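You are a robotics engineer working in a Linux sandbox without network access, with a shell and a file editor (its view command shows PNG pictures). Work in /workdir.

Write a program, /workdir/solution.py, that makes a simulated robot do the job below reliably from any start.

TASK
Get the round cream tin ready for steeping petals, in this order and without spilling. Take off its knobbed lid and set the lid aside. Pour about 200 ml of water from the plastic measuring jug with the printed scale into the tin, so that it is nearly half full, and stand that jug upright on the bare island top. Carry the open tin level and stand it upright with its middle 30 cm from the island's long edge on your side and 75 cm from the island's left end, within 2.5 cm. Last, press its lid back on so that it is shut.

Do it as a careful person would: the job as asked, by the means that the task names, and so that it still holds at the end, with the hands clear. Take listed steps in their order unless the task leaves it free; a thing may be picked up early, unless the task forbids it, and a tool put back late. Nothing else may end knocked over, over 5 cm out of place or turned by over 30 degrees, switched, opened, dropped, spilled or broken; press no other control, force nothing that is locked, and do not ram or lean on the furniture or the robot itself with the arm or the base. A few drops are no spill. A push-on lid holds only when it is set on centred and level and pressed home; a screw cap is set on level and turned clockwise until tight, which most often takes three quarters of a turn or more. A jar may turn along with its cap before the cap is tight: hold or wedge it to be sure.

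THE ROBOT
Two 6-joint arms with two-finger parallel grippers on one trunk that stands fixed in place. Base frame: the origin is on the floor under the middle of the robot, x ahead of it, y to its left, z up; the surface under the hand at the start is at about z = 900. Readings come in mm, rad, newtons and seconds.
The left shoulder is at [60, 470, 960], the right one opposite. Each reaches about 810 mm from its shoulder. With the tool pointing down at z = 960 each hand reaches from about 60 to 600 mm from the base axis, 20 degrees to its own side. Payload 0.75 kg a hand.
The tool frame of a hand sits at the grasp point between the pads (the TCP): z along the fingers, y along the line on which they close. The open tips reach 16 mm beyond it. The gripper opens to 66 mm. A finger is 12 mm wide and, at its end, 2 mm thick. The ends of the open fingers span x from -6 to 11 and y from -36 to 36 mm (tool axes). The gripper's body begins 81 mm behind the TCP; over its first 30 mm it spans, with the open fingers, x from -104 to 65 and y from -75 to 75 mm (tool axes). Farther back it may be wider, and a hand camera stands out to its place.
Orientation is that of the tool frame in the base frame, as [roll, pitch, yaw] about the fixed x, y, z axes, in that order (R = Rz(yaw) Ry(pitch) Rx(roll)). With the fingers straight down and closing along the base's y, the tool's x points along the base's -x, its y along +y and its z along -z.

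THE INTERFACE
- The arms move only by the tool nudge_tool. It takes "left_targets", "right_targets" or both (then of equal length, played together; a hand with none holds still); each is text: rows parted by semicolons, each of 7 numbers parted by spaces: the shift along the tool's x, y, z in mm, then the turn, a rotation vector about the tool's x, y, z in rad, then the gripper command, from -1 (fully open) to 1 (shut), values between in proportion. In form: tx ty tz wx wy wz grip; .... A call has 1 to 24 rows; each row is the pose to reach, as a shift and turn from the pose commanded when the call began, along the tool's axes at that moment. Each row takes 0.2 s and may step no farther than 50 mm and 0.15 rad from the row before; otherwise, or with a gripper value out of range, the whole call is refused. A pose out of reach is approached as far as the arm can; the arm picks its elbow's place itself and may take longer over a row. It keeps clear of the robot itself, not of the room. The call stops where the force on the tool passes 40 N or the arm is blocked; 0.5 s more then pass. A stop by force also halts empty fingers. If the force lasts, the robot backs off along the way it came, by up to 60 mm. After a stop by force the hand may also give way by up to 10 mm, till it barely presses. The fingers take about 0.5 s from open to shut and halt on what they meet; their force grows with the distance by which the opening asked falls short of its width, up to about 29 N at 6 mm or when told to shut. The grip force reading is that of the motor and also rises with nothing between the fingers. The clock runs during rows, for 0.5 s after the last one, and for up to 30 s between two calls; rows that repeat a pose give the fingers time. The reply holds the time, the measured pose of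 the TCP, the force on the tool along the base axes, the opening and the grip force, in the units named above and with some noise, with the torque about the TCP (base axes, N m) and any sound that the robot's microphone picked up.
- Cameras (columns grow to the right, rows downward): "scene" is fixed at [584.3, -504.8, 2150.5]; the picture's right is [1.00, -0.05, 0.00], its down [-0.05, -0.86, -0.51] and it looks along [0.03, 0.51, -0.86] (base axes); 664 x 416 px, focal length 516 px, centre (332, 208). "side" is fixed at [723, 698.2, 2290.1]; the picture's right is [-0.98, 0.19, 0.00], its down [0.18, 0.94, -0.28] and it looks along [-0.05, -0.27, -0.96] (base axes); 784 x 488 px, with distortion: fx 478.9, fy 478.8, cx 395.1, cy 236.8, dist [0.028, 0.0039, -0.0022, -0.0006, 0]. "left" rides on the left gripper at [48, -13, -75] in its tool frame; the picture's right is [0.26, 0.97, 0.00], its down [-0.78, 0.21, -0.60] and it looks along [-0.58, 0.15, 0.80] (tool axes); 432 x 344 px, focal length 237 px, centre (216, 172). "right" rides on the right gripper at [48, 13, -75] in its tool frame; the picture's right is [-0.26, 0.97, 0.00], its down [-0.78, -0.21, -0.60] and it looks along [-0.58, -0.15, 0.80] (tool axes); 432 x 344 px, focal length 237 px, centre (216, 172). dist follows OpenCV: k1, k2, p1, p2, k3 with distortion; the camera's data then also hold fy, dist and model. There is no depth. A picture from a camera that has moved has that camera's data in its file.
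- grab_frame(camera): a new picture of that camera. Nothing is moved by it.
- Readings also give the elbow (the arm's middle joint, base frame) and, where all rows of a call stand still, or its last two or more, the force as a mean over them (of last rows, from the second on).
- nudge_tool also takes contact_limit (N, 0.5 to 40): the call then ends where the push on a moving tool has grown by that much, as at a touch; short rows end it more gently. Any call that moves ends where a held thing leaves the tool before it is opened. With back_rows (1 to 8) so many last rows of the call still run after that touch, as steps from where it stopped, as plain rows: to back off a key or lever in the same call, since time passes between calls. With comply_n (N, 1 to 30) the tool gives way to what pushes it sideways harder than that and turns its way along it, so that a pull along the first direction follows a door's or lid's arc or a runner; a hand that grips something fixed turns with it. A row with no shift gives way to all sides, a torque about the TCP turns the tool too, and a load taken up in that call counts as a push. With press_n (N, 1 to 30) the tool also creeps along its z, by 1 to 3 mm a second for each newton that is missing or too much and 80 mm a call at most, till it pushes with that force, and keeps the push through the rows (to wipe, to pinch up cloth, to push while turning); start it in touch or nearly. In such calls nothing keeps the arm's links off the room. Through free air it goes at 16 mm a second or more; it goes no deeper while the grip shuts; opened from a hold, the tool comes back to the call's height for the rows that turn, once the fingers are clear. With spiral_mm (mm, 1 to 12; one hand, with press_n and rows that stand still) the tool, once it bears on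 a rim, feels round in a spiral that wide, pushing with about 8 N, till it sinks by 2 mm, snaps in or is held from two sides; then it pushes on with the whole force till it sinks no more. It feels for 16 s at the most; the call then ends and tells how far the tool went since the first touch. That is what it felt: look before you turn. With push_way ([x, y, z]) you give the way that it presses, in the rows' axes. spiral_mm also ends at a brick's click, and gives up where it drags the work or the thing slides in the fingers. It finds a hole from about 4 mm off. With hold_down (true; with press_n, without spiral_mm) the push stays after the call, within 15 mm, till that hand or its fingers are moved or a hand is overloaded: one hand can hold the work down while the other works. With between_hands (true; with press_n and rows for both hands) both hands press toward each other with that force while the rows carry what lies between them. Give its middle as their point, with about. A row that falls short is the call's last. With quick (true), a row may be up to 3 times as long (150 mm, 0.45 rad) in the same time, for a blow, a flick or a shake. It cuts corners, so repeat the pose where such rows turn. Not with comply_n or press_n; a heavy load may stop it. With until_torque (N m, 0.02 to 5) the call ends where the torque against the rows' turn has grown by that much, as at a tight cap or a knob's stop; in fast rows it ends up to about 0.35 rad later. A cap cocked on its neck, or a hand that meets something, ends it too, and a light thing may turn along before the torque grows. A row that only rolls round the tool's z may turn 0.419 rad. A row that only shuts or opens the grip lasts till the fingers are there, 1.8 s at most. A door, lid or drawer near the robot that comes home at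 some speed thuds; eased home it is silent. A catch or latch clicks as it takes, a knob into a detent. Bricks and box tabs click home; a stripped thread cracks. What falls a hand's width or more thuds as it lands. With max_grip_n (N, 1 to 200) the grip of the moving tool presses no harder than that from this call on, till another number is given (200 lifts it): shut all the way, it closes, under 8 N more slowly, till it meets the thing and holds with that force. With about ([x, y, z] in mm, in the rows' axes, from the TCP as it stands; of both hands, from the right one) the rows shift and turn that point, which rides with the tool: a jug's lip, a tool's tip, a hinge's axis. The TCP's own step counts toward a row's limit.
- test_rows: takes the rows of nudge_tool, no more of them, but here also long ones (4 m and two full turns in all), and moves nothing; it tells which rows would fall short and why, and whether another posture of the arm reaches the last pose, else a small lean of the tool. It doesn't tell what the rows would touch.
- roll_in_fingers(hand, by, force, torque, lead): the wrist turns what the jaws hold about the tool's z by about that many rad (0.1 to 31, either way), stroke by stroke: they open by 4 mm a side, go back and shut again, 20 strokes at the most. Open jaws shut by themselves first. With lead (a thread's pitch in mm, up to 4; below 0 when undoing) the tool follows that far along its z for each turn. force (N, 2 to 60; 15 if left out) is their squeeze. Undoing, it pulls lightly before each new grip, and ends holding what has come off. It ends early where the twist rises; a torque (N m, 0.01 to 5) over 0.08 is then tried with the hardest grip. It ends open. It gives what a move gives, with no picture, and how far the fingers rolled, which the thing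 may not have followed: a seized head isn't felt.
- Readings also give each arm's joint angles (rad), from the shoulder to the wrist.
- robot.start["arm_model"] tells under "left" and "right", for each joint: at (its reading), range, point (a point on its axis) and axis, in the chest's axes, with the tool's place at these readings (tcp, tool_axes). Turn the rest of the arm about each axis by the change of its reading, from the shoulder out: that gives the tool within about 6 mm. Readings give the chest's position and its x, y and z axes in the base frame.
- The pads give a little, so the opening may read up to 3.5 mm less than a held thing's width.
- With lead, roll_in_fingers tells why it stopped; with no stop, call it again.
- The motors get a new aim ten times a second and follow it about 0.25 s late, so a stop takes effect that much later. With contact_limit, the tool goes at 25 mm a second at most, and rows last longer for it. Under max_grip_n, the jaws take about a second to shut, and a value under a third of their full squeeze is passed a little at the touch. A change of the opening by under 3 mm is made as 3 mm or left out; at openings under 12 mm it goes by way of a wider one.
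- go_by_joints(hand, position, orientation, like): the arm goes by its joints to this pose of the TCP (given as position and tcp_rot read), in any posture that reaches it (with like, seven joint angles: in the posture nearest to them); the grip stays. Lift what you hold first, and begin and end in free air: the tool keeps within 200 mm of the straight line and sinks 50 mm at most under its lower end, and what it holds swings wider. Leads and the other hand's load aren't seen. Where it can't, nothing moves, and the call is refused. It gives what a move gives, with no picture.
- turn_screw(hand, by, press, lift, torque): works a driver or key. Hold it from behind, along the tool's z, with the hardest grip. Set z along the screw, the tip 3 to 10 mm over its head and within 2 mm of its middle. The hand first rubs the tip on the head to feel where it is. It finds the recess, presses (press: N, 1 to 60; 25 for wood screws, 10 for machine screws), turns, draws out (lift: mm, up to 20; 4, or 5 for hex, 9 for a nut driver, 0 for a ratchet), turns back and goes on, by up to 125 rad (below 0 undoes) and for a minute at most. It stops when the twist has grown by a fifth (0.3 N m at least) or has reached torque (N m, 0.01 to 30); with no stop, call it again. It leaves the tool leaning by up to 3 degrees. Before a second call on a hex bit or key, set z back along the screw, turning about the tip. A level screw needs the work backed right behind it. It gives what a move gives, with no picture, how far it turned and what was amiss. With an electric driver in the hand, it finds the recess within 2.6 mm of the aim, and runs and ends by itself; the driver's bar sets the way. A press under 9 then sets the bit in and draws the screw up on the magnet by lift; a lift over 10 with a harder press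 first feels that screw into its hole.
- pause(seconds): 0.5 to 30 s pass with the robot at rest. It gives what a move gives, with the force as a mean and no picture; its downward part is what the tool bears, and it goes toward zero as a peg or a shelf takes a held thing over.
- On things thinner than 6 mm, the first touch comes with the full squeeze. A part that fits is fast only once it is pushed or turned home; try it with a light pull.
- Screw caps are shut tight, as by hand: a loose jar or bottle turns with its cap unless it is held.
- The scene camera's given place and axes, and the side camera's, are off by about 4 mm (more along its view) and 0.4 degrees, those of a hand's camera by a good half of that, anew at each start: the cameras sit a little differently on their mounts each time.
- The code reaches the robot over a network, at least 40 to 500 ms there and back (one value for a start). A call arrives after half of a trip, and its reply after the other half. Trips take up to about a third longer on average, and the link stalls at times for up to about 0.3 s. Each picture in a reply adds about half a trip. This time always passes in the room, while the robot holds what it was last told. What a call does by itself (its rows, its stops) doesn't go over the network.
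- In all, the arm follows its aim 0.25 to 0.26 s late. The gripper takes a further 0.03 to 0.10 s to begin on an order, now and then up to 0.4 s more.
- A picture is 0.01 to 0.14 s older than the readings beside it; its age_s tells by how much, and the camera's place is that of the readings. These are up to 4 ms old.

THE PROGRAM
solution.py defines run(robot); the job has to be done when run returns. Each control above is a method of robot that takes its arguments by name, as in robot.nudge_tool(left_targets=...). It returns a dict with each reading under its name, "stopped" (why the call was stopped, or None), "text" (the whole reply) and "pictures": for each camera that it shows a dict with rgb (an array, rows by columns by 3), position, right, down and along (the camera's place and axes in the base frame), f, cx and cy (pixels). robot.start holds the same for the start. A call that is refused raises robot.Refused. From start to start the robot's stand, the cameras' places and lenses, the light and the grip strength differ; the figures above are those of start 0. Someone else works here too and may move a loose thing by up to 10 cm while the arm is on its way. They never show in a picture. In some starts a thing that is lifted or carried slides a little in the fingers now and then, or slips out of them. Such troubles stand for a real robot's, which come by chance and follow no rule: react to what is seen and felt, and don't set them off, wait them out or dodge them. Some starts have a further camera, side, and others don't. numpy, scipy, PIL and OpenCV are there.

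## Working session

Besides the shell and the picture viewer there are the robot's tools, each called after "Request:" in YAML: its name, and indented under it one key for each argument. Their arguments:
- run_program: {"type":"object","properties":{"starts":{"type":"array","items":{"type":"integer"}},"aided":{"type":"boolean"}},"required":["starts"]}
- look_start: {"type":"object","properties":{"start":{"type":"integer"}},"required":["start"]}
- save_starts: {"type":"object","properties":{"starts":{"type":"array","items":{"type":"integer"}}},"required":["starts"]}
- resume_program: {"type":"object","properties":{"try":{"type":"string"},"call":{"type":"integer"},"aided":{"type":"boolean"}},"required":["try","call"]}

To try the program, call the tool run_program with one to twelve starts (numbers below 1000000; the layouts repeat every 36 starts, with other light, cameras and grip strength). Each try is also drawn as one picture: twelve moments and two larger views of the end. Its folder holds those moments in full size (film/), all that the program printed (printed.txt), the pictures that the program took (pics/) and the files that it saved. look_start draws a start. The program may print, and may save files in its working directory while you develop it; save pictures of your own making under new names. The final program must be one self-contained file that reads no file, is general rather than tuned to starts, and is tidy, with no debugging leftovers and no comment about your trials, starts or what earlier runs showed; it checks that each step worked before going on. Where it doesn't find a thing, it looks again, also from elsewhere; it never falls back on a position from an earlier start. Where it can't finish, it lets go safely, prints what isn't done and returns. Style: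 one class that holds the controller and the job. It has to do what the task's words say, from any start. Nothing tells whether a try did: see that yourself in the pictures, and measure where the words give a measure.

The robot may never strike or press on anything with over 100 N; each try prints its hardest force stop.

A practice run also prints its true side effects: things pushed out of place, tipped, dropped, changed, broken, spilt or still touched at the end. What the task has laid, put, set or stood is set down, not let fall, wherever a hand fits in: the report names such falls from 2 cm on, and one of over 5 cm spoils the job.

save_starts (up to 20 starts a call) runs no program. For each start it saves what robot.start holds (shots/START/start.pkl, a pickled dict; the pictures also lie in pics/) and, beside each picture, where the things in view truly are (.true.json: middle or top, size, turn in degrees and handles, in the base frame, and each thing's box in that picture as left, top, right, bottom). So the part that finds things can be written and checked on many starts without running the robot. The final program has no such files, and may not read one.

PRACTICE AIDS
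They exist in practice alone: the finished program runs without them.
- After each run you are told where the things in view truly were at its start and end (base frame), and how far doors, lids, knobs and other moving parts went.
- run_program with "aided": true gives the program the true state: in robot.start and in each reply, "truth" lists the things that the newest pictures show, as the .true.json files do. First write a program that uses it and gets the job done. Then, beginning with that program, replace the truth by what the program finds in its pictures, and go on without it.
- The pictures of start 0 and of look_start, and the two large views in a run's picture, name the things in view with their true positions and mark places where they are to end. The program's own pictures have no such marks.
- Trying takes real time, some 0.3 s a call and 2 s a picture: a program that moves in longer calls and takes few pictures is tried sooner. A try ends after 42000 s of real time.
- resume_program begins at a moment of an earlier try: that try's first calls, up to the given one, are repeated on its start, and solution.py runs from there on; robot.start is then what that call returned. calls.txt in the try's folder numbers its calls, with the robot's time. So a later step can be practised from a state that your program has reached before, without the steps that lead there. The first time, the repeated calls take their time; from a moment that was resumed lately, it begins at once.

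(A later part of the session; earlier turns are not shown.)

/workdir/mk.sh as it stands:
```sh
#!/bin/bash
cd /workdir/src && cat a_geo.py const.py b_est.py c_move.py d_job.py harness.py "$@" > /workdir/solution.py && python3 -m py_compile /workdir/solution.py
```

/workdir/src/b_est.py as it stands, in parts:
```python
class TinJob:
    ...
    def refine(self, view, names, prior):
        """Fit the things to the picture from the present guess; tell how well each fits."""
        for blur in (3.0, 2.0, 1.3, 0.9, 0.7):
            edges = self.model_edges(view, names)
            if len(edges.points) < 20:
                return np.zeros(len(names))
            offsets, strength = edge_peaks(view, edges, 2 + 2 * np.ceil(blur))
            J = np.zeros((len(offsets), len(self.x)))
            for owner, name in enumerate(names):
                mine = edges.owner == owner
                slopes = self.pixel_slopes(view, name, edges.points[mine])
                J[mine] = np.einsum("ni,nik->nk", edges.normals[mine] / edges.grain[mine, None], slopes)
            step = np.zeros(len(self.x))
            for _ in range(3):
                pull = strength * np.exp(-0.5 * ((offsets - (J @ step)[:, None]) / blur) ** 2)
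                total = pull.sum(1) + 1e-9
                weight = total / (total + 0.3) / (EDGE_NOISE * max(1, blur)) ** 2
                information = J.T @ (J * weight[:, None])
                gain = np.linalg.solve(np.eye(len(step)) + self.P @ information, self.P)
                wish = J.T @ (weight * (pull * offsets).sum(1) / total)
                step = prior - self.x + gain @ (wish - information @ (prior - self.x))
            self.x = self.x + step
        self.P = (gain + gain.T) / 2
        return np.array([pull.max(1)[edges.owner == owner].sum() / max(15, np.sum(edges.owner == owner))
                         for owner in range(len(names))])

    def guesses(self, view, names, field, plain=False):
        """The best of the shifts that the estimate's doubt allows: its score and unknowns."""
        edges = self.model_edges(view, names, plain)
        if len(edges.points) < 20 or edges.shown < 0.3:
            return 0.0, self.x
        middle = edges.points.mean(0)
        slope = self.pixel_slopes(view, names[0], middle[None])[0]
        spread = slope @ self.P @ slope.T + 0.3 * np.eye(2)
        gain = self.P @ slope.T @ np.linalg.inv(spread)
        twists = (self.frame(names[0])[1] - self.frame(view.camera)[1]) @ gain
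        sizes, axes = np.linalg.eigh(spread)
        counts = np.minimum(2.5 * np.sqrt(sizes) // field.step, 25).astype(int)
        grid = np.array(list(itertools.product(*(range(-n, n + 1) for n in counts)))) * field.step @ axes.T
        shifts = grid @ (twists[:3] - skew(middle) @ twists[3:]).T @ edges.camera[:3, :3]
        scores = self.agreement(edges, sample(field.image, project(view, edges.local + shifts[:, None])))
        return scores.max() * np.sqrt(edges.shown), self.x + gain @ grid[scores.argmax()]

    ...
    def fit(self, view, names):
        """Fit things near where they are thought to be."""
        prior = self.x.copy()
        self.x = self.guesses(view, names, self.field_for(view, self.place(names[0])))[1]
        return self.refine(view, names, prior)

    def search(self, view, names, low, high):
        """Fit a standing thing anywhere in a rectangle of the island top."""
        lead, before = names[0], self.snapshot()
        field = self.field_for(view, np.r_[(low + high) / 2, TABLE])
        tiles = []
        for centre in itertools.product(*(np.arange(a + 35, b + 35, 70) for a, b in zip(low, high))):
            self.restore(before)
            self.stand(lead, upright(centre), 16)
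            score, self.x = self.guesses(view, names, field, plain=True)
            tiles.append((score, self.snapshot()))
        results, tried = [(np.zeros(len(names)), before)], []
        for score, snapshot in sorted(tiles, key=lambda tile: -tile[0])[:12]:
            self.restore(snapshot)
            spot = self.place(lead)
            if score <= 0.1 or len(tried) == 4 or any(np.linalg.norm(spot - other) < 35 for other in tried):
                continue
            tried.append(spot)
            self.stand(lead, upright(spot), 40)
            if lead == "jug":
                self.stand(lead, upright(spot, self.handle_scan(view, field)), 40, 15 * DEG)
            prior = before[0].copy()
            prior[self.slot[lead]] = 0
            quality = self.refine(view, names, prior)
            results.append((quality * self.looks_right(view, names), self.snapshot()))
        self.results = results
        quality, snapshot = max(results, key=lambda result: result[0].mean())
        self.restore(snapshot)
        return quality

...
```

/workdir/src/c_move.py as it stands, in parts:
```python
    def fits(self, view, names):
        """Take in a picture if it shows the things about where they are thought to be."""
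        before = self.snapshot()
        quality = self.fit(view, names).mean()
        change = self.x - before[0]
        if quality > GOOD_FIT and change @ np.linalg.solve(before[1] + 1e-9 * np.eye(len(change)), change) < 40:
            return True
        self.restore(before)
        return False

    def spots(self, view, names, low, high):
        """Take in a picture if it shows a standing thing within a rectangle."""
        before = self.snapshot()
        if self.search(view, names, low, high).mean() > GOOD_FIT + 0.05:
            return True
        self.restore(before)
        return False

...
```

```bash
cd /workdir && cat src/d_job.py src/harness.py; cat runs/013_start0/printed.txt
```

```text
    # ---------------------------------------------------------- the island

    def bare_map(self, view, reference=None):
        """A view from above, 4 mm a pixel: its points, which are seen, and which look like bare top."""
        x, y = np.meshgrid(np.arange(0, 800, 4.0), np.arange(-500, 1600, 4.0), indexing="ij")
        points = np.dstack([x, y, np.full(x.shape, TABLE)])
        local = apply(inverse(self.where(view.camera)), points)
        pixels = project(view, local)
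        seen = (sample(view.free, pixels) > 0.99) & (local[..., 2] > 50) & (np.linalg.norm(local, axis=2) < 750)
        colour = np.log(sample(cv2.GaussianBlur(view.rgb, None, 1.0), pixels) + 10)
        if reference is None:
            away = np.linalg.norm(points - self.place("tin"), axis=2)
            reference = np.median(colour[seen & (away > 80) & (away < 170)], 0)
        colour -= reference
        brightness = colour.mean(2)
        bare = seen & (np.abs(colour - brightness[..., None]).max(2) < 0.07) & (brightness > -0.6) & (brightness < 0.3)
        return Record(points=points, seen=seen, bare=bare, reference=reference)

    @staticmethod
    def border(top, within, azimuth):
        """The line across a direction at which bare top ends: its score and its distance."""
        along = ((top.points[within] @ direction(azimuth) + 2000) / 4).astype(int)
        count, bare = (np.convolve(np.bincount(along, w, 1100), np.ones(8)) for w in (None, top.bare[within]))
        share = bare / (count + 80)
        scores = (share[:-8] - share[8:]) * np.sqrt(np.minimum(count[:-8], count[8:]))
        return scores.max(), 4 * (scores.argmax() + 1) - 2000.0

    def measure_island(self):
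        """Follow the near edge from the tin to the left end, and note the bare top on the way."""
        self.tops, spot, yaw, reference = [], self.place("tin") + [-60, 140, 0], 0.0, None
        for _ in range(5):
            if not self.look("left", spot + ring(130, 0), (180, 150, -150, 0, 40, -40, 90, -90), (80,), (380,)):
                break
            view = self.picture("left")
            top = self.bare_map(view, reference)
            reference = top.reference
            self.tops.append(top)
            near = top.seen & (top.points[..., 0] < spot[0] + 60)
            (score, edge), yaw = max((self.border(top, near, a + np.pi), a) for a in np.arange(-15, 15, 0.5) * DEG)
            inward = top.points @ direction(yaw) + edge
            ending, end = self.border(top, top.seen & (inward > 10) & (inward < 230), yaw + np.pi / 2)
            self.trace_note = (score, edge, yaw, ending, end)
            if score > 8 and ending > 10:
                self.stand("island", upright(turn(yaw * UP) @ [-edge, end, 0], yaw), 8, 1.5 * DEG)
                if self.fits(view, ["island"]):
                    return
            spot = spot + 300 * direction(yaw + np.pi / 2)
        raise RuntimeError("the island's near left corner was not found")

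    def goal(self):
        return apply(self.where("island"), GOAL)

    def free_spot(self, near):
        """A bare place for the lid, near a point and out of the way of the other things."""
        points = self.tops[0].points
        bare = np.any([top.bare for top in self.tops], 0)
        room = 4 * cv2.distanceTransform(bare.astype(np.uint8), cv2.DIST_L2, 5)
        cost = np.linalg.norm(points - near, axis=2) + 20 * np.maximum(80 - room, 0)
        for point in (*np.linspace(self.place("tin"), self.goal(), 5), self.place("jug")):
            cost += 10 * np.maximum(200 - np.linalg.norm(points - point, axis=2), 0)
        return points.reshape(-1, 3)[cost.argmin()]

    # -------------------------------------------------------------- the job

    def from_above(self, point):
        """The left tool at a point, leaning away from the shoulder."""
        return pose(point, pointing(heading(point - self.arms["left"].points[1]), 25 * DEG))

    def knob_grasp(self):
        return self.from_above(apply(self.where("lid"), KNOB + 5 * UP))

    def turned_like_arm(self, name, point):
        """A round thing's upright pose at a point, turned as the left arm turns on the way there."""
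        shoulder, T = self.arms["left"].points[1], self.where(name)
        yaw = heading(T[:3, 0]) + heading(point - shoulder) - heading(T[:3, 3] - shoulder)
        return upright(point, yaw)

    def survey(self):
        self.open_view = {hand: self.view_of(hand, self.robot.start["pictures"][hand]) for hand in HANDS}
        for hand in HANDS:
            self.rest(hand)
        self.put("lid", "tin", LID_SEAT, [0] * 6)
        self.find("left", ["tin", "lid"])
        self.find("right", ["jug"])
        self.study("left", ["tin", "lid"], (0, 45, -45), 50)
        self.measure_island()

    def take_off_lid(self):
        self.pick("left", ["tin", "lid"], "lid", self.knob_grasp, 50, (14, 26))
        self.go("left", lifted(self.where("left"), 45), 6)
        self.check_grip("left", ["left"])
        spot = self.turned_like_arm("lid", self.free_spot(self.place("tin") + [-30, 230, 0]))
        self.go("left", self.tool_for("left", lifted(spot, 90)))
        self.check_grip("left", ["left"])
        self.set_down("left", spot, 50)
        self.stand("tin", self.where("tin"), 4)
        self.sees(self.picture("left"), ["lid"])

    def handle_grasp(self):
        return self.where("jug") @ pose([-95.5, 2, 92], pointing(-90 * DEG, 63 * DEG))

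    def pouring_pose(self, azimuth, tipped):
        """The tipped jug with its spout toward the tin, as low as tin and island allow."""
        R, tin = turn(azimuth * UP) @ turn([0, tipped, 0]), self.place("tin")
        back = np.interp(tipped / DEG, [0, 25, 45, 60], [85, 60, 28, 20])
        T = pose(tin - back * direction(azimuth) - R @ SPOUT, R)
        skin = apply(T, JUG_SKIN) - tin
        floor = np.interp(np.linalg.norm(skin[:, :2], axis=1), [52, 62], [TIN_HEIGHT + 12, 25])
        return lifted(T, (floor - skin[:, 2]).max())

    def plan_pour(self, grip):
        """The way the spout is to point, and the arm's joint angles as the jug tips."""
        natural = heading(self.place("tin") - self.arms["right"].points[1]) + 70 * DEG
        for azimuth in natural + np.array([0, -15, 15, -30, 30, -45, 45]) * DEG:
            poses = [self.pouring_pose(azimuth, tipped) @ inverse(grip) for tipped in np.arange(0, 91, 15) * DEG]
            q = self.posture("right", poses[0])
            path = None if q is None else self.joint_path("right", poses, q)
            if path:
                return azimuth, path
        raise RuntimeError("the jug can't be tipped over the tin")

    def tip(self, azimuth, to, pace, hold=1):
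        """Tip the jug about its spout, by at most pace degrees a row."""
        now, here = self.tipped(), self.where("right")
        parts = eased(1 + int(1.5 * abs(to - now) / DEG / pace))
        start = self.tool_for("right", self.pouring_pose(azimuth, now))
        poses = [between(here @ inverse(start), np.eye(4), min(1, 2 * part))
                 @ self.tool_for("right", self.pouring_pose(azimuth, now + part * (to - now))) for part in parts]
        self.trace("right", poses, hold=hold)

    def tipped(self):
        R = self.where("jug")
        return np.arctan2(-R[2, 0], R[2, 2])

    def tin_wall(self, view):
        T = inverse(self.where(view.camera)) @ self.where("tin")
        return wall_strip(view, T, lambda z: 0 * z + TIN_RADIUS - 0.6, 50 * DEG, np.arange(70, 0, -0.5))

    def watch_pour(self, dry):
        """Follow tin and jug in a new picture; tell the ml in the tin, or None."""
        view = self.picture("left")
        self.doubt("left play", 0.3 * PLAY)
        self.doubt("jug", [0.7] * 3 + [0.4 * DEG] * 3)
        seen = self.fits(view, ["tin"])
        self.fits(view, ["jug"])
        level, step = water_line(self.tin_wall(view) - dry, np.arange(70, 0, -0.5))
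        self.trace_note = (seen, level, step, self.tipped() / DEG)
        return (level - TIN_FLOOR) * TIN_ML_PER_MM if seen and step > 0.03 and level > 9 else None

    def gauge_jug(self):
        """The ml in the standing jug, read from the edge of its water."""
        view, heights = self.picture("right"), np.arange(110, 10, -0.5)
        self.sees(view, ["jug"])
        strip = wall_strip(view, inverse(self.where(view.camera)) @ self.where("jug"), jug_radius, 30 * DEG, heights)
        level, step = water_line(strip, heights)
        self.trace_note = (level, step)
        return jug_holds(0, level + 1)

    def pour(self):
        self.study("right", ["tin"], (0,), 55, 280)
        self.study("right", ["jug"], (60, -30), 55, 290)
        self.study("right", ["jug"], (20,), 66, 290)
        filled = self.gauge_jug()
        azimuth, path = self.plan_pour(inverse(self.handle_grasp()) @ self.where("jug"))
        swept = np.vstack([self.arm_balls("right", q) for q in path]
                          + [self.thing_balls("jug", self.pouring_pose(azimuth, a * DEG)) for a in (0, 40, 80)])
        tin = apply(self.where("tin"), SHAPES["tin"].bodies[0][::4])
        lip = apply(self.pouring_pose(azimuth, 60 * DEG), SHAPES["jug"].rims[0][20:71:4])
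        if not self.look("left", np.vstack([tin, lip]), (30, 15, 45, 0, 60), (50,), (240, 270), swept):
            raise RuntimeError("the left camera can't be brought to watch the tin")
        view = self.picture("left")
        self.sees(view, ["tin"])
        dry = self.tin_wall(view)

        self.pick("right", ["jug"], "jug", self.handle_grasp, 27, (5, 16))
        stood = upright(self.place("jug"), heading(self.where("jug")[:3, 0]))
        self.go("right", lifted(self.where("right"), 45), 8)
        self.doubt("jug", [4] * 3 + [5 * DEG] * 3)
        self.check_grip("right", self.fixed)
        self.go("right", self.tool_for("right", self.pouring_pose(azimuth, 0)), 12)
        self.tip(azimuth, min(40 * DEG, tip_that_leaves(filled) - 15 * DEG), 5)
        self.check_grip("right", ["left", *self.fixed])
        poured = 0.0
        for wanted in (20, 90, 150, 185, WANTED_ML, WANTED_ML, WANTED_ML):
            self.tip(azimuth, max(tip_that_leaves(filled - wanted), self.tipped() + 0.3 * DEG), 2, hold=10)
            seen = self.watch_pour(dry)
            poured = filled - jug_holds(self.tipped()) if seen is None else seen
            if seen is not None:
                filled = seen + jug_holds(self.tipped())
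            if poured > WANTED_ML - 10:
                break
        self.tip(azimuth, self.tipped() - 15 * DEG, 8, hold=14)
        self.watch_pour(dry)
        self.tip(azimuth, 0, 6)
        self.go("right", self.tool_for("right", lifted(stood, 30)), 12)
        self.check_grip("right", self.fixed)
        self.watch_pour(dry)
        self.set_down("right", stood, 27)
        self.study("right", ["jug"], (20,), 66, 290)
        self.gauge_jug()
        self.park("right")

    def wall_grasp(self):
        tin = self.place("tin")
        side = direction(heading(tin - self.arms["left"].points[1]) + np.pi / 2)
        return pose(tin + (TIN_RADIUS - 0.3) * side + 66 * UP, self.from_above(tin)[:3, :3])

    def carry_tin(self):
        self.pick("left", ["tin"], "tin", self.wall_grasp, 33, (2, 9))
        self.go("left", lifted(self.where("left"), 28), 6)
        self.check_grip("left", ["left"])
        spot = self.turned_like_arm("tin", self.goal())
        self.go("left", self.tool_for("left", lifted(spot, 25)), 12)
        self.check_grip("left", ["left"])
        self.set_down("left", spot, 33)
        self.study("left", ["tin"], (0,))

    def shut_tin(self):
        self.pick("left", ["lid"], "lid", self.knob_grasp, 50, (14, 26))
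        self.go("left", lifted(self.where("left"), 110))
        self.check_grip("left", ["left"])
        seat = lambda: lifted(self.turned_like_arm("lid", self.place("tin")), TIN_HEIGHT)
        self.go("left", self.tool_for("left", lifted(seat(), 20)))
        points = apply(self.where("tin"), lathe((50, 0), (50, 125)))
        self.look("right", points, (0, -15, 15, -30, 30), (30, 40), (290, 340))
        for height in (20, 14):
            self.sees(self.picture("right"), ["tin"])
            self.check_grip("left", ["right", "left"])
            self.go("left", self.tool_for("left", lifted(seat(), height)), 6)
        self.checkpoint("hover")
        self.hook_lid()

    def checkpoint(self, name):
        pass

    def hook_lid(self):
        rim = lifted(self.turned_like_arm("lid", self.place("tin")), TIN_HEIGHT)
        away = direction(heading(self.place("tin") - self.arms["left"].points[1]))
        for offset, lean, height in ((6, 7, 11), (6, 7, 1), (-4, 7, 0), (-3, 0, -7), (-3, 0, -16)):
            T = pose(rim[:3, 3] + offset * away + height * UP, turn(lean * DEG * np.cross(UP, away)) @ rim[:3, :3])
            self.go("left", self.tool_for("left", T), 4, touching=height < 5)
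        self.sounds = ""
        down = -self.where("left")[2, :3]
        self.call("nudge_tool", left_targets="; ".join(["0 0 0 0 0 0 1"] * 12), press_n=25, push_way=down.tolist())
        self.rest("left")
        self.held["left"] = None
        self.stand("tin", self.where("tin"), 5)
        self.put("lid", "tin", LID_SEAT, [0] * 6)
        self.fingers("left", 50)
        self.go("left", lifted(self.where("left"), 70))
        self.sees(self.picture("right"), ["tin", "lid"])
        for hand in HANDS:
            self.park(hand)


# ======================= dev harness =======================
import pickle, traceback, time, glob, os
np.set_printoptions(precision=1, suppress=True, linewidth=170)
def overlay(j,view,names,size=300):
    im=view.rgb[:,:,::-1].astype(np.uint8)
    e=j.model_edges(view,names) if all(n in j.mount for n in names) else Record(pixels=[])
    if not len(e.pixels): lo=np.zeros(2); sc=size/max(im.shape[:2])
    else:
        lo=e.pixels.min(0)-12; hi=e.pixels.max(0)+12; sc=size/(hi-lo).max()
    im=cv2.warpAffine(im,np.array([[sc,0,-lo[0]*sc],[0,sc,-lo[1]*sc]]),(size,size),flags=cv2.INTER_CUBIC)
    if len(e.pixels):
        o,s=edge_peaks(view,e,3); g=(s*np.exp(-.5*(o/.7)**2)).max(1)
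        for p,k in zip((e.pixels-lo)*sc,g): cv2.circle(im,(int(p[0]*16),int(p[1]*16)),18,(0,200,0) if k>.4 else(255,0,255),-1,cv2.LINE_AA,4)
    return im
class Spy:
    def __init__(s,robot): s.robot=robot; s.start=robot.start; s.Refused=robot.Refused; s.n=0; s.truth={}; s.log=[]; s.keep(robot.start)
    def keep(s,rep):
        for t in rep.get('truth') or []: s.truth[t['name']]=(s.n,t)
    def __getattr__(s,name):
        def f(**kw):
            s.n+=1; rep=getattr(s.robot,name)(**kw); s.keep(rep); s.log.append((name,kw,rep))
            if 'text' in rep:
                ex=[l for l in rep['text'].split('\n') if l.startswith('heard')]
                if rep.get('stopped') or ex: print(f'  !! call {s.n} {name}',rep.get('stopped'),ex)
            return rep
        return f
TN={'tin':('petal tin',[0,0,40]),'lid':('lid',[0,0,21]),'jug':('measuring jug',[-15,0,72.5])}
class Dev(TinJob):
    def __init__(s,robot):
        s.seen=0; s.moves=[]; s.states={}; s.sights=[]; super().__init__(robot)
    def state(s): return pickle.dumps({k:v for k,v in s.__dict__.items() if k not in('robot','states','moves','sights','tops','open_view')})
    def checkpoint(s,name):
        n=max(i+1 for i,l in enumerate(s.robot.log) if l[0]!='grab_frame')+s.robot.n-len(s.robot.log) if s.robot.log else 0
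        s.states[name]=(n,s.state()); print(f'== {name} call {n} t={s.reply["time_s"]}')
    def vs(s,name):
        if name not in TN or name not in s.mount: return ''
        n,t=s.robot.truth.get(TN[name][0],(-9,None)); T=s.where(name); c=apply(T,TN[name][1])
        return f'{name} {c} tilt {tilt(T)/DEG:.1f}'+(f' yaw {heading(T[:3,0])/DEG:.0f}' if name=='jug' else '')+(f' ERR {c-t["centre"]} tilt {t["tilt"]}' if n==s.robot.n else '')
    def tell(s,kind,view,names,ok,before):
        s.seen+=1; print(f'  #{s.seen} c{s.robot.n} {kind} {view.camera[:-7]} {"ok" if ok else "NO"} q={np.round(s.quality*100).astype(int)} shown={s.shown:.2f}',s.vs(names[0]))
        im=s.over; cv2.putText(im,f'{s.seen} {view.camera[:-7]} {"ok" if ok else "NO"} {s.quality.mean():.2f}',(4,16),0,.55,(0,255,255) if ok else (0,0,255),2); cv2.imwrite(f'o{s.seen:03d}.jpg',im)
        s.sights.append((s.seen,s.robot.n,kind,view.camera[:-7],names,before))
    def snap(s,view,names,q):
        s.quality=q; s.over=overlay(s,view,names); s.shown=s.model_edges(view,names).shown if all(n in s.mount for n in names) else 0; return q
    def fit(s,view,names): return s.snap(view,names,super().fit(view,names))
    def search(s,view,names,*a): return s.snap(view,names,super().search(view,names,*a))
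    def lite(s): return pickle.dumps({k:getattr(s,k) for k in('x','P','mount','q','reply','held')})
    def fits(s,view,names,*a,**k): b=s.lite(); ok=super().fits(view,names,*a,**k); s.tell('fit',view,names,ok,b); return ok
    def spots(s,view,names,*a): b=s.lite(); ok=super().spots(view,names,*a); s.tell('search',view,names,ok,b); return ok
    def follow(s,hand,path,*a,**k):
        r=super().follow(hand,path,*a,**k); T=forward(s.arms[hand],path[-1])[0]; H=s.where(hand)
        print(f'c{s.robot.n} {hand} {H[:3,3]} err {H[:3,3]-T[:3,3]} {gap(H,T)[1]/DEG:.1f}deg F {np.array(s.reply[hand+"_force"])} w {s.reply[hand+"_width"]}'); return r
    def note(s,hand,path,way,touching,done): s.moves.append((hand,path,way.copy(),touching,done,s.aim[hand],s.q[hand],s.held[hand]))
    def fingers(s,hand,o): w=super().fingers(hand,o); print(f'c{s.robot.n} fingers {hand} {o} -> {w}'); return w
    def watch_pour(s,*a): r=super().watch_pour(*a); print('  POUR',r,np.array(s.trace_note[:2]+(100*s.trace_note[2],)+s.trace_note[3:]),'spout',apply(s.where('jug'),SPOUT)-s.place('tin')); return r
    def gauge_jug(s,*a): r=super().gauge_jug(*a); print('  JUG',r,s.trace_note); return r
    def border(s,*a): return TinJob.border(*a)
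    def bare_map(s,view,*a):
        t=super().bare_map(view,*a); cv2.imwrite(f'top{s.robot.n}.png',(t.seen*90+t.bare*160).astype(np.uint8)); return t
    def measure_island(s):
        try: super().measure_island()
        finally: print('  ISLAND',s.trace_note)
        print('  corner',s.place('island'),heading(s.where('island')[:3,0])/DEG,'goal',s.goal())
STEPS=['survey','take_off_lid','pour','carry_tin','shut_tin']
RESUME=None
def run(robot):
    spy=Spy(robot); steps=STEPS
    if RESUME:
        d=pickle.load(open(glob.glob(f'/workdir/runs/{RESUME[0]}_*/dev.pkl')[0],'rb')); now=robot.start; spy.start=d['start']; j=Dev(spy)
        spy.n,st=d['states'][RESUME[1]]; j.__dict__.update(pickle.loads(st)); j.take_readings(now); j.tops=d['tops']; j.open_view=d['open_view']; steps=RESUME[2]
    else: j=Dev(spy)
    t0=time.time()
    try:
        for step in steps: j.checkpoint(step); getattr(j,step)()
    except Exception: traceback.print_exc(); print(traceback.format_exc()[-600:])
    finally:
        print('offsets',j.x[j.slot['left']]/DEG,j.x[j.slot['right']]/DEG,'real',round(time.time()-t0))
        pickle.dump(dict(start=spy.start,states=j.states,moves=j.moves,sights=j.sights,tops=getattr(j,'tops',None),open_view=getattr(j,'open_view',None),log=spy.log,first=spy.n-len(spy.log)),open('dev.pkl','wb'))
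== survey call 0 t=0.0
  #1 c3 search side ok q=[99 98] shown=0.99 tin [407.4  72.5 940. ] tilt 0.0 ERR [-2.6  2.5  0. ] tilt 0
  #2 c4 search side ok q=[83] shown=0.99 jug [ 413.  -156.6  972.5] tilt 0.0 yaw 90 ERR [3.  8.4 0.5] tilt 0
c5 left [ 356.8  161.1 1082. ] err [-0.4  1.6 -3.2] 0.6deg F [12.6 -8.6  4.3] w 66.0
  #3 c6 fit left ok q=[98 96] shown=0.99 tin [415.9  72.3 940. ] tilt 0.0 ERR [5.9 2.3 0. ] tilt 0
c7 left [ 323.8   81.1 1082.8] err [ 0.3 -1.  -6.9] 0.9deg F [-7.8 15.4 -9. ] w 66.0
  #4 c8 fit left ok q=[99 96] shown=0.99 tin [411.9  72.8 940. ] tilt 0.0 ERR [1.9 2.8 0. ] tilt 0
c9 left [ 435.2  177.2 1074.9] err [ 1.   0.  -3.3] 0.4deg F [-17.9   5.6  -5.4] w 66.0
  #5 c10 fit left ok q=[97 97] shown=0.99 tin [412.3  71.2 940. ] tilt 0.0 ERR [2.3 1.2 0. ] tilt 0
c12 left [ 399.7  215.6 1185.4] err [ 2.2 -1.1 -3.9] 0.6deg F [ 0.4  0.5 -9.4] w 66.0
c14 left [ 389.   530.  1190.4] err [-1.4 -1.5  1. ] 0.2deg F [14.6  3.9  8. ] w 66.0
c17 left [ 329.   765.  1187.7] err [ 0.8  1.3 -0.8] 0.3deg F [-10.4  -9.4  -9.5] w 66.0
  #6 c18 fit left ok q=[95] shown=0.32 
  ISLAND (np.float64(17.169149608348906), np.float64(-256.0), np.float64(0.008726646259971648), np.float64(17.27969936040493), np.float64(948.0))
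  corner [247.4 948.2 900. ] 0.6966010916777156 goal [556.5 201.9 900. ]
== take_off_lid call 17 t=39.3
c20 left [ 390.3   93.9 1073.9] err [-0.9 -1.1 -3.1] 0.3deg F [ 14.2 -14.5   8. ] w 66.0
  #7 c21 fit left ok q=[13 98] shown=0.63 tin [411.3  71.3 940. ] tilt 0.0 ERR [1.3 1.3 0. ] tilt 0
c22 left [ 400.7   81.4 1038.4] err [-0.9 -1.  -2.3] 0.3deg F [ 1.5 -2.5  8.2] w 50.0
c23 left [ 401.7   82.8 1037.7] err [ 0.2  0.4 -3. ] 0.6deg F [ 10.  -11.2   1.9] w 50.0
c24 left [ 400.4   81.1 1037.9] err [-1.2 -1.3 -2.8] 0.4deg F [-0.9  1.1 -7.3] w 50.0
c25 left [ 400.6   82.2 1039.3] err [-0.9 -0.2 -1.5] 0.3deg F [-0.4  0.6 -8.3] w 50.0
  #8 c26 fit left NO q=[ 7 98] shown=0.59 tin [411.3  71.3 940. ] tilt 0.0 ERR [1.3 1.3 0. ] tilt 0
  #9 c26 search left NO q=[ 7 98] shown=0.59 tin [411.3  71.3 940. ] tilt 0.0 ERR [1.3 1.3 0. ] tilt 0
c27 left [ 383.9  102.9 1088.9] err [ 0.7  1.2 -4.7] 0.6deg F [ 0.1  0.7 -9.9] w 50.0
c28 left [ 361.4  134.4 1095.4] err [-0.4 -0.  -1.8] 0.4deg F [ -0.8  -1.2 -10.5] w 66.0
  #10 c29 fit left ok q=[99 97] shown=0.99 tin [411.3  71.2 940. ] tilt 0.0 ERR [1.3 1.2 0. ] tilt 0
c30 left [ 391.1   95.9 1074.9] err [ 0.7  0.9 -2. ] 0.3deg F [0.1 0.7 5.3] w 66.0
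  #11 c31 fit left ok q=[20 98] shown=0.63 tin [411.2  71.2 940. ] tilt 0.0 ERR [1.2 1.2 0. ] tilt 0
c32 left [ 402.4   83.4 1040.2] err [ 0.9  1.1 -0.5] 0.3deg F [ 2.5 -1.3  8. ] w 50.0
  #12 c33 fit left NO q=[ 7 98] shown=0.58 tin [411.2  71.2 940. ] tilt 0.0 ERR [1.2 1.2 0. ] tilt 0
  #13 c33 search left NO q=[ 7 98] shown=0.58 tin [411.2  71.2 940. ] tilt 0.0 ERR [1.2 1.2 0. ] tilt 0
c34 left [ 383.9  100.7 1093.5] err [-0.8 -1.9 -1. ] 0.4deg F [ 0.6  0.6 -9.4] w 50.0
c35 left [ 360.7  134.1 1097.2] err [-1.  -0.4  0. ] 0.3deg F [-0.4 -0.7 -9.4] w 66.0
  #14 c36 fit left ok q=[98 97] shown=0.99 tin [411.3  71.2 940. ] tilt 0.0 ERR [1.3 1.2 0. ] tilt 0
c37 left [ 390.4   94.  1076.1] err [ 0.1 -0.9 -0.8] 0.1deg F [ 1.  -1.2  6.9] w 66.0
  #15 c38 fit left ok q=[13 98] shown=0.61 tin [411.2  71.2 940. ] tilt 0.0 ERR [1.2 1.2 0. ] tilt 0
c39 left [ 401.2   82.3 1040.8] err [-0.2 -0.   0. ] 0.5deg F [ 2.1 -2.3  7.5] w 50.0
  #16 c40 fit left NO q=[ 7 98] shown=0.58 tin [411.2  71.2 940. ] tilt 0.0 ERR [1.2 1.2 0. ] tilt 0
  #17 c40 search left NO q=[ 7 98] shown=0.59 tin [411.2  71.2 940. ] tilt 0.0 ERR [1.2 1.2 0. ] tilt 0
c41 left [ 383.6  101.3 1094.4] err [ 0.1 -0.8 -0.8] 0.4deg F [ 0.3 -1.3 -8.3] w 50.0
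c42 left [ 361.9  134.9 1100.4] err [0.2 0.5 3.2] 0.6deg F [-1.6  2.  -9.6] w 66.0
  #18 c43 fit left ok q=[98 97] shown=0.99 tin [411.3  71.3 940. ] tilt 0.0 ERR [1.3 1.3 0. ] tilt 0
c44 left [ 391.4   95.1 1076.3] err [ 1.   0.  -0.6] 0.3deg F [0.4 1.7 4.9] w 66.0
  #19 c45 fit left ok q=[13 98] shown=0.62 tin [411.3  71.3 940. ] tilt 0.0 ERR [1.3 1.3 0. ] tilt 0
c46 left [ 400.5   81.2 1037.2] err [-0.9 -1.2 -3.6] 0.2deg F [ 4.  -5.1  6.8] w 50.0
c47 left [ 400.6   82.7 1036.7] err [-0.9  0.3 -4.1] 0.5deg F [ 0.1 -1.7 -8.8] w 50.0
c48 left [ 400.8   82.5 1039.4] err [-0.7  0.1 -1.4] 0.3deg F [-1.9  2.  -9.7] w 50.0
  #20 c49 fit left NO q=[ 7 98] shown=0.59 tin [411.3  71.3 940. ] tilt 0.0 ERR [1.3 1.3 0. ] tilt 0
  #21 c49 search left NO q=[ 7 98] shown=0.59 tin [411.3  71.3 940. ] tilt 0.0 ERR [1.3 1.3 0. ] tilt 0
c50 left [ 383.5  103.6 1093.1] err [-0.4  1.1 -1.3] 0.2deg F [ 0.8 -1.  -8.4] w 50.0
c51 left [ 362.2  134.7 1098.6] err [0.5 0.2 1.4] 0.1deg F [-12.9  11.1 -10.1] w 66.0
  #22 c52 fit left ok q=[98 96] shown=0.99 tin [411.3  71.4 940. ] tilt 0.0 ERR [1.3 1.4 0. ] tilt 0
c53 left [ 390.    96.1 1079.5] err [-0.3  1.   2.5] 0.1deg F [ 2.8 -2.3  7.5] w 66.0
  #23 c54 fit left NO q=[ 7 99] shown=0.62 tin [411.3  71.4 940. ] tilt 0.0 ERR [1.3 1.4 0. ] tilt 0
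  #24 c54 search left NO q=[ 7 99] shown=0.62 tin [411.3  71.4 940. ] tilt 0.0 ERR [1.3 1.4 0. ] tilt 0
c55 left [ 372.6  115.1 1133.9] err [ 0.1 -0.5  0.2] 0.2deg F [ 0.7 -0.6 -8.8] w 66.0
c56 left [ 360.8  133.6 1097.8] err [-1.  -0.9  0.5] 0.3deg F [-1.  -0.2  2.7] w 66.0
  #25 c57 fit left ok q=[98 96] shown=0.99 tin [411.3  71.4 940. ] tilt 0.0 ERR [1.3 1.4 0. ] tilt 0
Traceback (most recent call last):
  File "solution.py", line 1199, in run
    for step in steps: j.checkpoint(step); getattr(j,step)()
                                           ~~~~~~~~~~~~~~~^^
  File "solution.py", line 959, in take_off_lid
    self.pick("left", ["tin", "lid"], "lid", self.knob_grasp, 50, (14, 26))
    ~~~~~~~~~^^^^^^^^^^^^^^^^^^^^^^^^^^^^^^^^^^^^^^^^^^^^^^^^^^^^^^^^^^^^^^
  File "solution.py", line 838, in pick
    raise RuntimeError(f"the {name} could not be gripped")
RuntimeError: the lid could not be gripped
Traceback (most recent call last):
  File "solution.py", line 1199, in run
    for step in steps: j.checkpoint(step); getattr(j,step)()
                                           ~~~~~~~~~~~~~~~^^
  File "solution.py", line 959, in take_off_lid
    self.pick("left", ["tin", "lid"], "lid", self.knob_grasp, 50, (14, 26))
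    ~~~~~~~~~^^^^^^^^^^^^^^^^^^^^^^^^^^^^^^^^^^^^^^^^^^^^^^^^^^^^^^^^^^^^^^
  File "solution.py", line 838, in pick
    raise RuntimeError(f"the {name} could not be gripped")
RuntimeError: the lid could not be gripped

offsets [-0.8 -0.1  0.1  1.6  0.9 -2.8] [0. 0. 0. 0. 0. 0.] real 86
```

```bash
cd /workdir && python3 - <<'E'
import re
p='src/b_est.py'; s=open(p).read()
s=s.replace('''        """Fit the things to the picture from the present guess; tell how well each fits."""''','''        """Fit the things to the picture from the present guess; tell how well they fit."""''')
s=s.replace("                return np.zeros(len(names))\n","                return 0.0\n")
s=s.replace('''        return np.array([pull.max(1)[edges.owner == owner].sum() / max(15, np.sum(edges.owner == owner))
                         for owner in range(len(names))])
''','''        return pull.max(1).mean()
''')
s=s.replace("results, tried = [(np.zeros(len(names)), before)], []","results, tried = [(0.0, before)], []")
s=s.replace("key=lambda result: result[0].mean())","key=lambda result: result[0])")
open(p,'w').write(s)
p='src/c_move.py'; s=open(p).read()
s=s.replace("self.fit(view, names).mean()","self.fit(view, names)").replace("self.search(view, names, low, high).mean()","self.search(view, names, low, high)")
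open(p,'w').write(s)
p='src/harness.py'; s=open(p).read()
s=s.replace("q={np.round(s.quality*100).astype(int)}","q={s.quality:.2f}").replace("s.quality.mean()","s.quality")
open(p,'w').write(s)
E
./mk.sh
```

```text
(no output)
```

Request:
run_program:
  starts: [0]
  aided: true

```text
start 0: the program ran to its end; ended at 294 s after 144 calls; force stops 0; side effects: none; picture: runs/014_start0/film.png
truly, at the start (base frame, mm): petal tin middle [410.0, 70.0, 940.0], turned -90.0 degrees; measuring jug middle [410.0, -165.0, 972.0], turned -90.0 degrees; island top top [710.0, 350.0, 900.0], turned -90.0 degrees; lid middle [410.0, 70.0, 988.0], turned -90.0 degrees; rose petal middle [336.0, -574.0, 903.0], turned -19.0 degrees; rose middle [420.0, -566.0, 926.0], turned -106.0 degrees; short rose middle [468.0, -473.0, 932.0], turned -130.0 degrees; stem offcut middle [356.0, -620.0, 902.0], turned 175.0 degrees; rose middle [442.0, -566.0, 925.0], turned -119.0 degrees; rose middle [476.0, -580.0, 942.0], turned -130.0 degrees; rose middle [446.0, -602.0, 920.0], turned -133.0 degrees; rose middle [488.0, -620.0, 929.0], turned -131.0 degrees; rose leaf middle [444.0, -689.0, 902.0], turned -101.0 degrees; rose middle [505.0, -615.0, 928.0], turned -138.0 degrees; rose leaf middle [547.0, -622.0, 901.0], turned -46.0 degrees; rose leaf middle [569.0, -610.0, 901.0], turned -23.0 degrees
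truly, at the end (base frame, mm): petal tin middle [556.0, 200.0, 940.0], turned -69.0 degrees; measuring jug middle [371.0, -167.0, 972.0], turned -99.0 degrees; island top top [710.0, 350.0, 900.0], turned -90.0 degrees; lid middle [556.0, 200.0, 988.0], turned -70.0 degrees; rose leaf middle [540.0, 337.0, 901.0], turned 76.0 degrees; rose middle [420.0, -566.0, 926.0], turned -106.0 degrees; short rose middle [468.0, -473.0, 932.0], turned -130.0 degrees; petal bowl middle [630.0, 380.0, 934.0], turned -90.0 degrees; rose petal middle [336.0, -574.0, 903.0], turned -19.0 degrees; rose middle [442.0, -566.0, 925.0], turned -119.0 degrees; rose middle [476.0, -580.0, 942.0], turned -130.0 degrees; rose leaf middle [545.0, -183.0, 902.0], turned -61.0 degrees; rose middle [446.0, -602.0, 920.0], turned -133.0 degrees
t 0.0 ERR [-1.5  1.2 -1. ] tilt 0
c115 left [359.8 316.  975.7] err [-0.5  1.1  2. ] 0.3deg F [-0.7  1.8  6.2] w 50.0
  #49 c116 fit left ok q=0.97 shown=0.69 lid [373.5 308.3 921. ] tilt 0.0 ERR [-1.5  1.3 -1. ] tilt 0
c117 left [374.  306.6 944.1] err [ 0.5 -1.7  2.1] 0.5deg F [1.2 1.1 7.9] w 50.0
c118 fingers left 0 -> 19.4
c119 left [ 374.1  305.8 1058.1] err [ 0.1 -0.2  3.9] 0.7deg F [ 0.7 -0.1 -9.6] w 19.4
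  #50 c120 fit left ok q=0.98 shown=0.43 lid [ 373.9  308.  1035.7] tilt 0.7 ERR [-1.1  1.  -0.3] tilt 1
c121 left [ 555.1  200.5 1043.4] err [-0.6 -0.1 -0.3] 0.4deg F [-20.8  13.3 -10. ] w 19.4
c123 right [ 477.2   38.2 1064.5] err [ 11.8 -21.8  -9.3] 12.1deg F [ -8.6 -10.7  -1.8] w 66.0
  #51 c124 fit right ok q=0.78 shown=0.98 tin [556.1 202.5 940. ] tilt 0.0 ERR [1.1 0.5 0. ] tilt 0
  #52 c125 fit right ok q=0.96 shown=0.65 lid [ 555.3  201.1 1020.6] tilt 1.5 ERR [0.3 0.1 0.6] tilt 1
  #53 c126 fit left ok q=0.90 shown=0.43 lid [ 554.6  200.9 1020.5] tilt 1.1 ERR [-0.4 -0.1  0.5] tilt 1
c127 left [ 557.   200.8 1044.1] err [ 0.7 -0.2  0.4] 0.5deg F [-7.7  3.5 -1.6] w 19.4
  #54 c128 fit right ok q=0.80 shown=0.97 tin [555.7 201.8 940. ] tilt 0.0 ERR [ 0.7 -0.2  0. ] tilt 0
  #55 c129 fit right ok q=0.97 shown=0.62 lid [ 556.3  201.8 1020.8] tilt 0.2 ERR [ 0.3 -0.2  0.8] tilt 1
  #56 c130 fit left ok q=0.91 shown=0.43 lid [ 555.4  201.7 1020. ] tilt 0.1 ERR [-0.6 -0.3  0. ] tilt 1
c131 left [ 555.8  200.3 1034.8] err [-0.2 -0.1 -2.8] 0.4deg F [ 4.4 -3.6  7.4] w 19.4
== hover call 131 t=263.2
c132 left [ 567.1  197.2 1033.2] err [ 1.1  2.2 -1. ] 0.2deg F [-25.4  14.2 -11.8] w 19.4
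c133 left [ 566.5  194.5 1022. ] err [ 0.6 -0.5 -2.2] 0.3deg F [ 25.6 -13.   10. ] w 19.4
c134 left [ 558.8  197.2 1015.5] err [ 1.7 -2.6 -7.7] 0.5deg F [ 28.6 -14.1   8.8] w 19.4
c135 left [ 554.8  200.6 1012.9] err [ 1.4 -1.2 -3.8] 0.4deg F [ 21.7 -12.8   5.9] w 19.4
  !! call 136 nudge_tool None ['heard: snap']
c136 left [ 554.6  200.6 1011.6] err [ 1.3 -1.2  4. ] 0.8deg F [ 19.9 -11.5   8. ] w 19.4
c139 fingers left 50 -> 50.0
c140 left [ 555.2  199.4 1080.5] err [-0.7 -0.  -0.2] 0.3deg F [-18.5   9.8  -9.9] w 50.0
  #57 c141 fit right ok q=0.94 shown=0.90 tin [556.3 200.6 940. ] tilt 0.0 ERR [0.3 0.6 0. ] tilt 0
c142 left [ 319.6  321.7 1181.5] err [-0.1  1.8  1.4] 0.4deg F [13.  -6.3 10. ] w 50.0
c144 right [ 242.5 -293.9 1188.7] err [-77.1  26.2   8.7] 10.4deg F [8.2 7.5 8.9] w 66.0
offsets [-0.5 -0.2  0.2  1.5  0.6 -2.6] [-0.3 -0.4  0.6  1.5 -1.  -5.1] real 999
```

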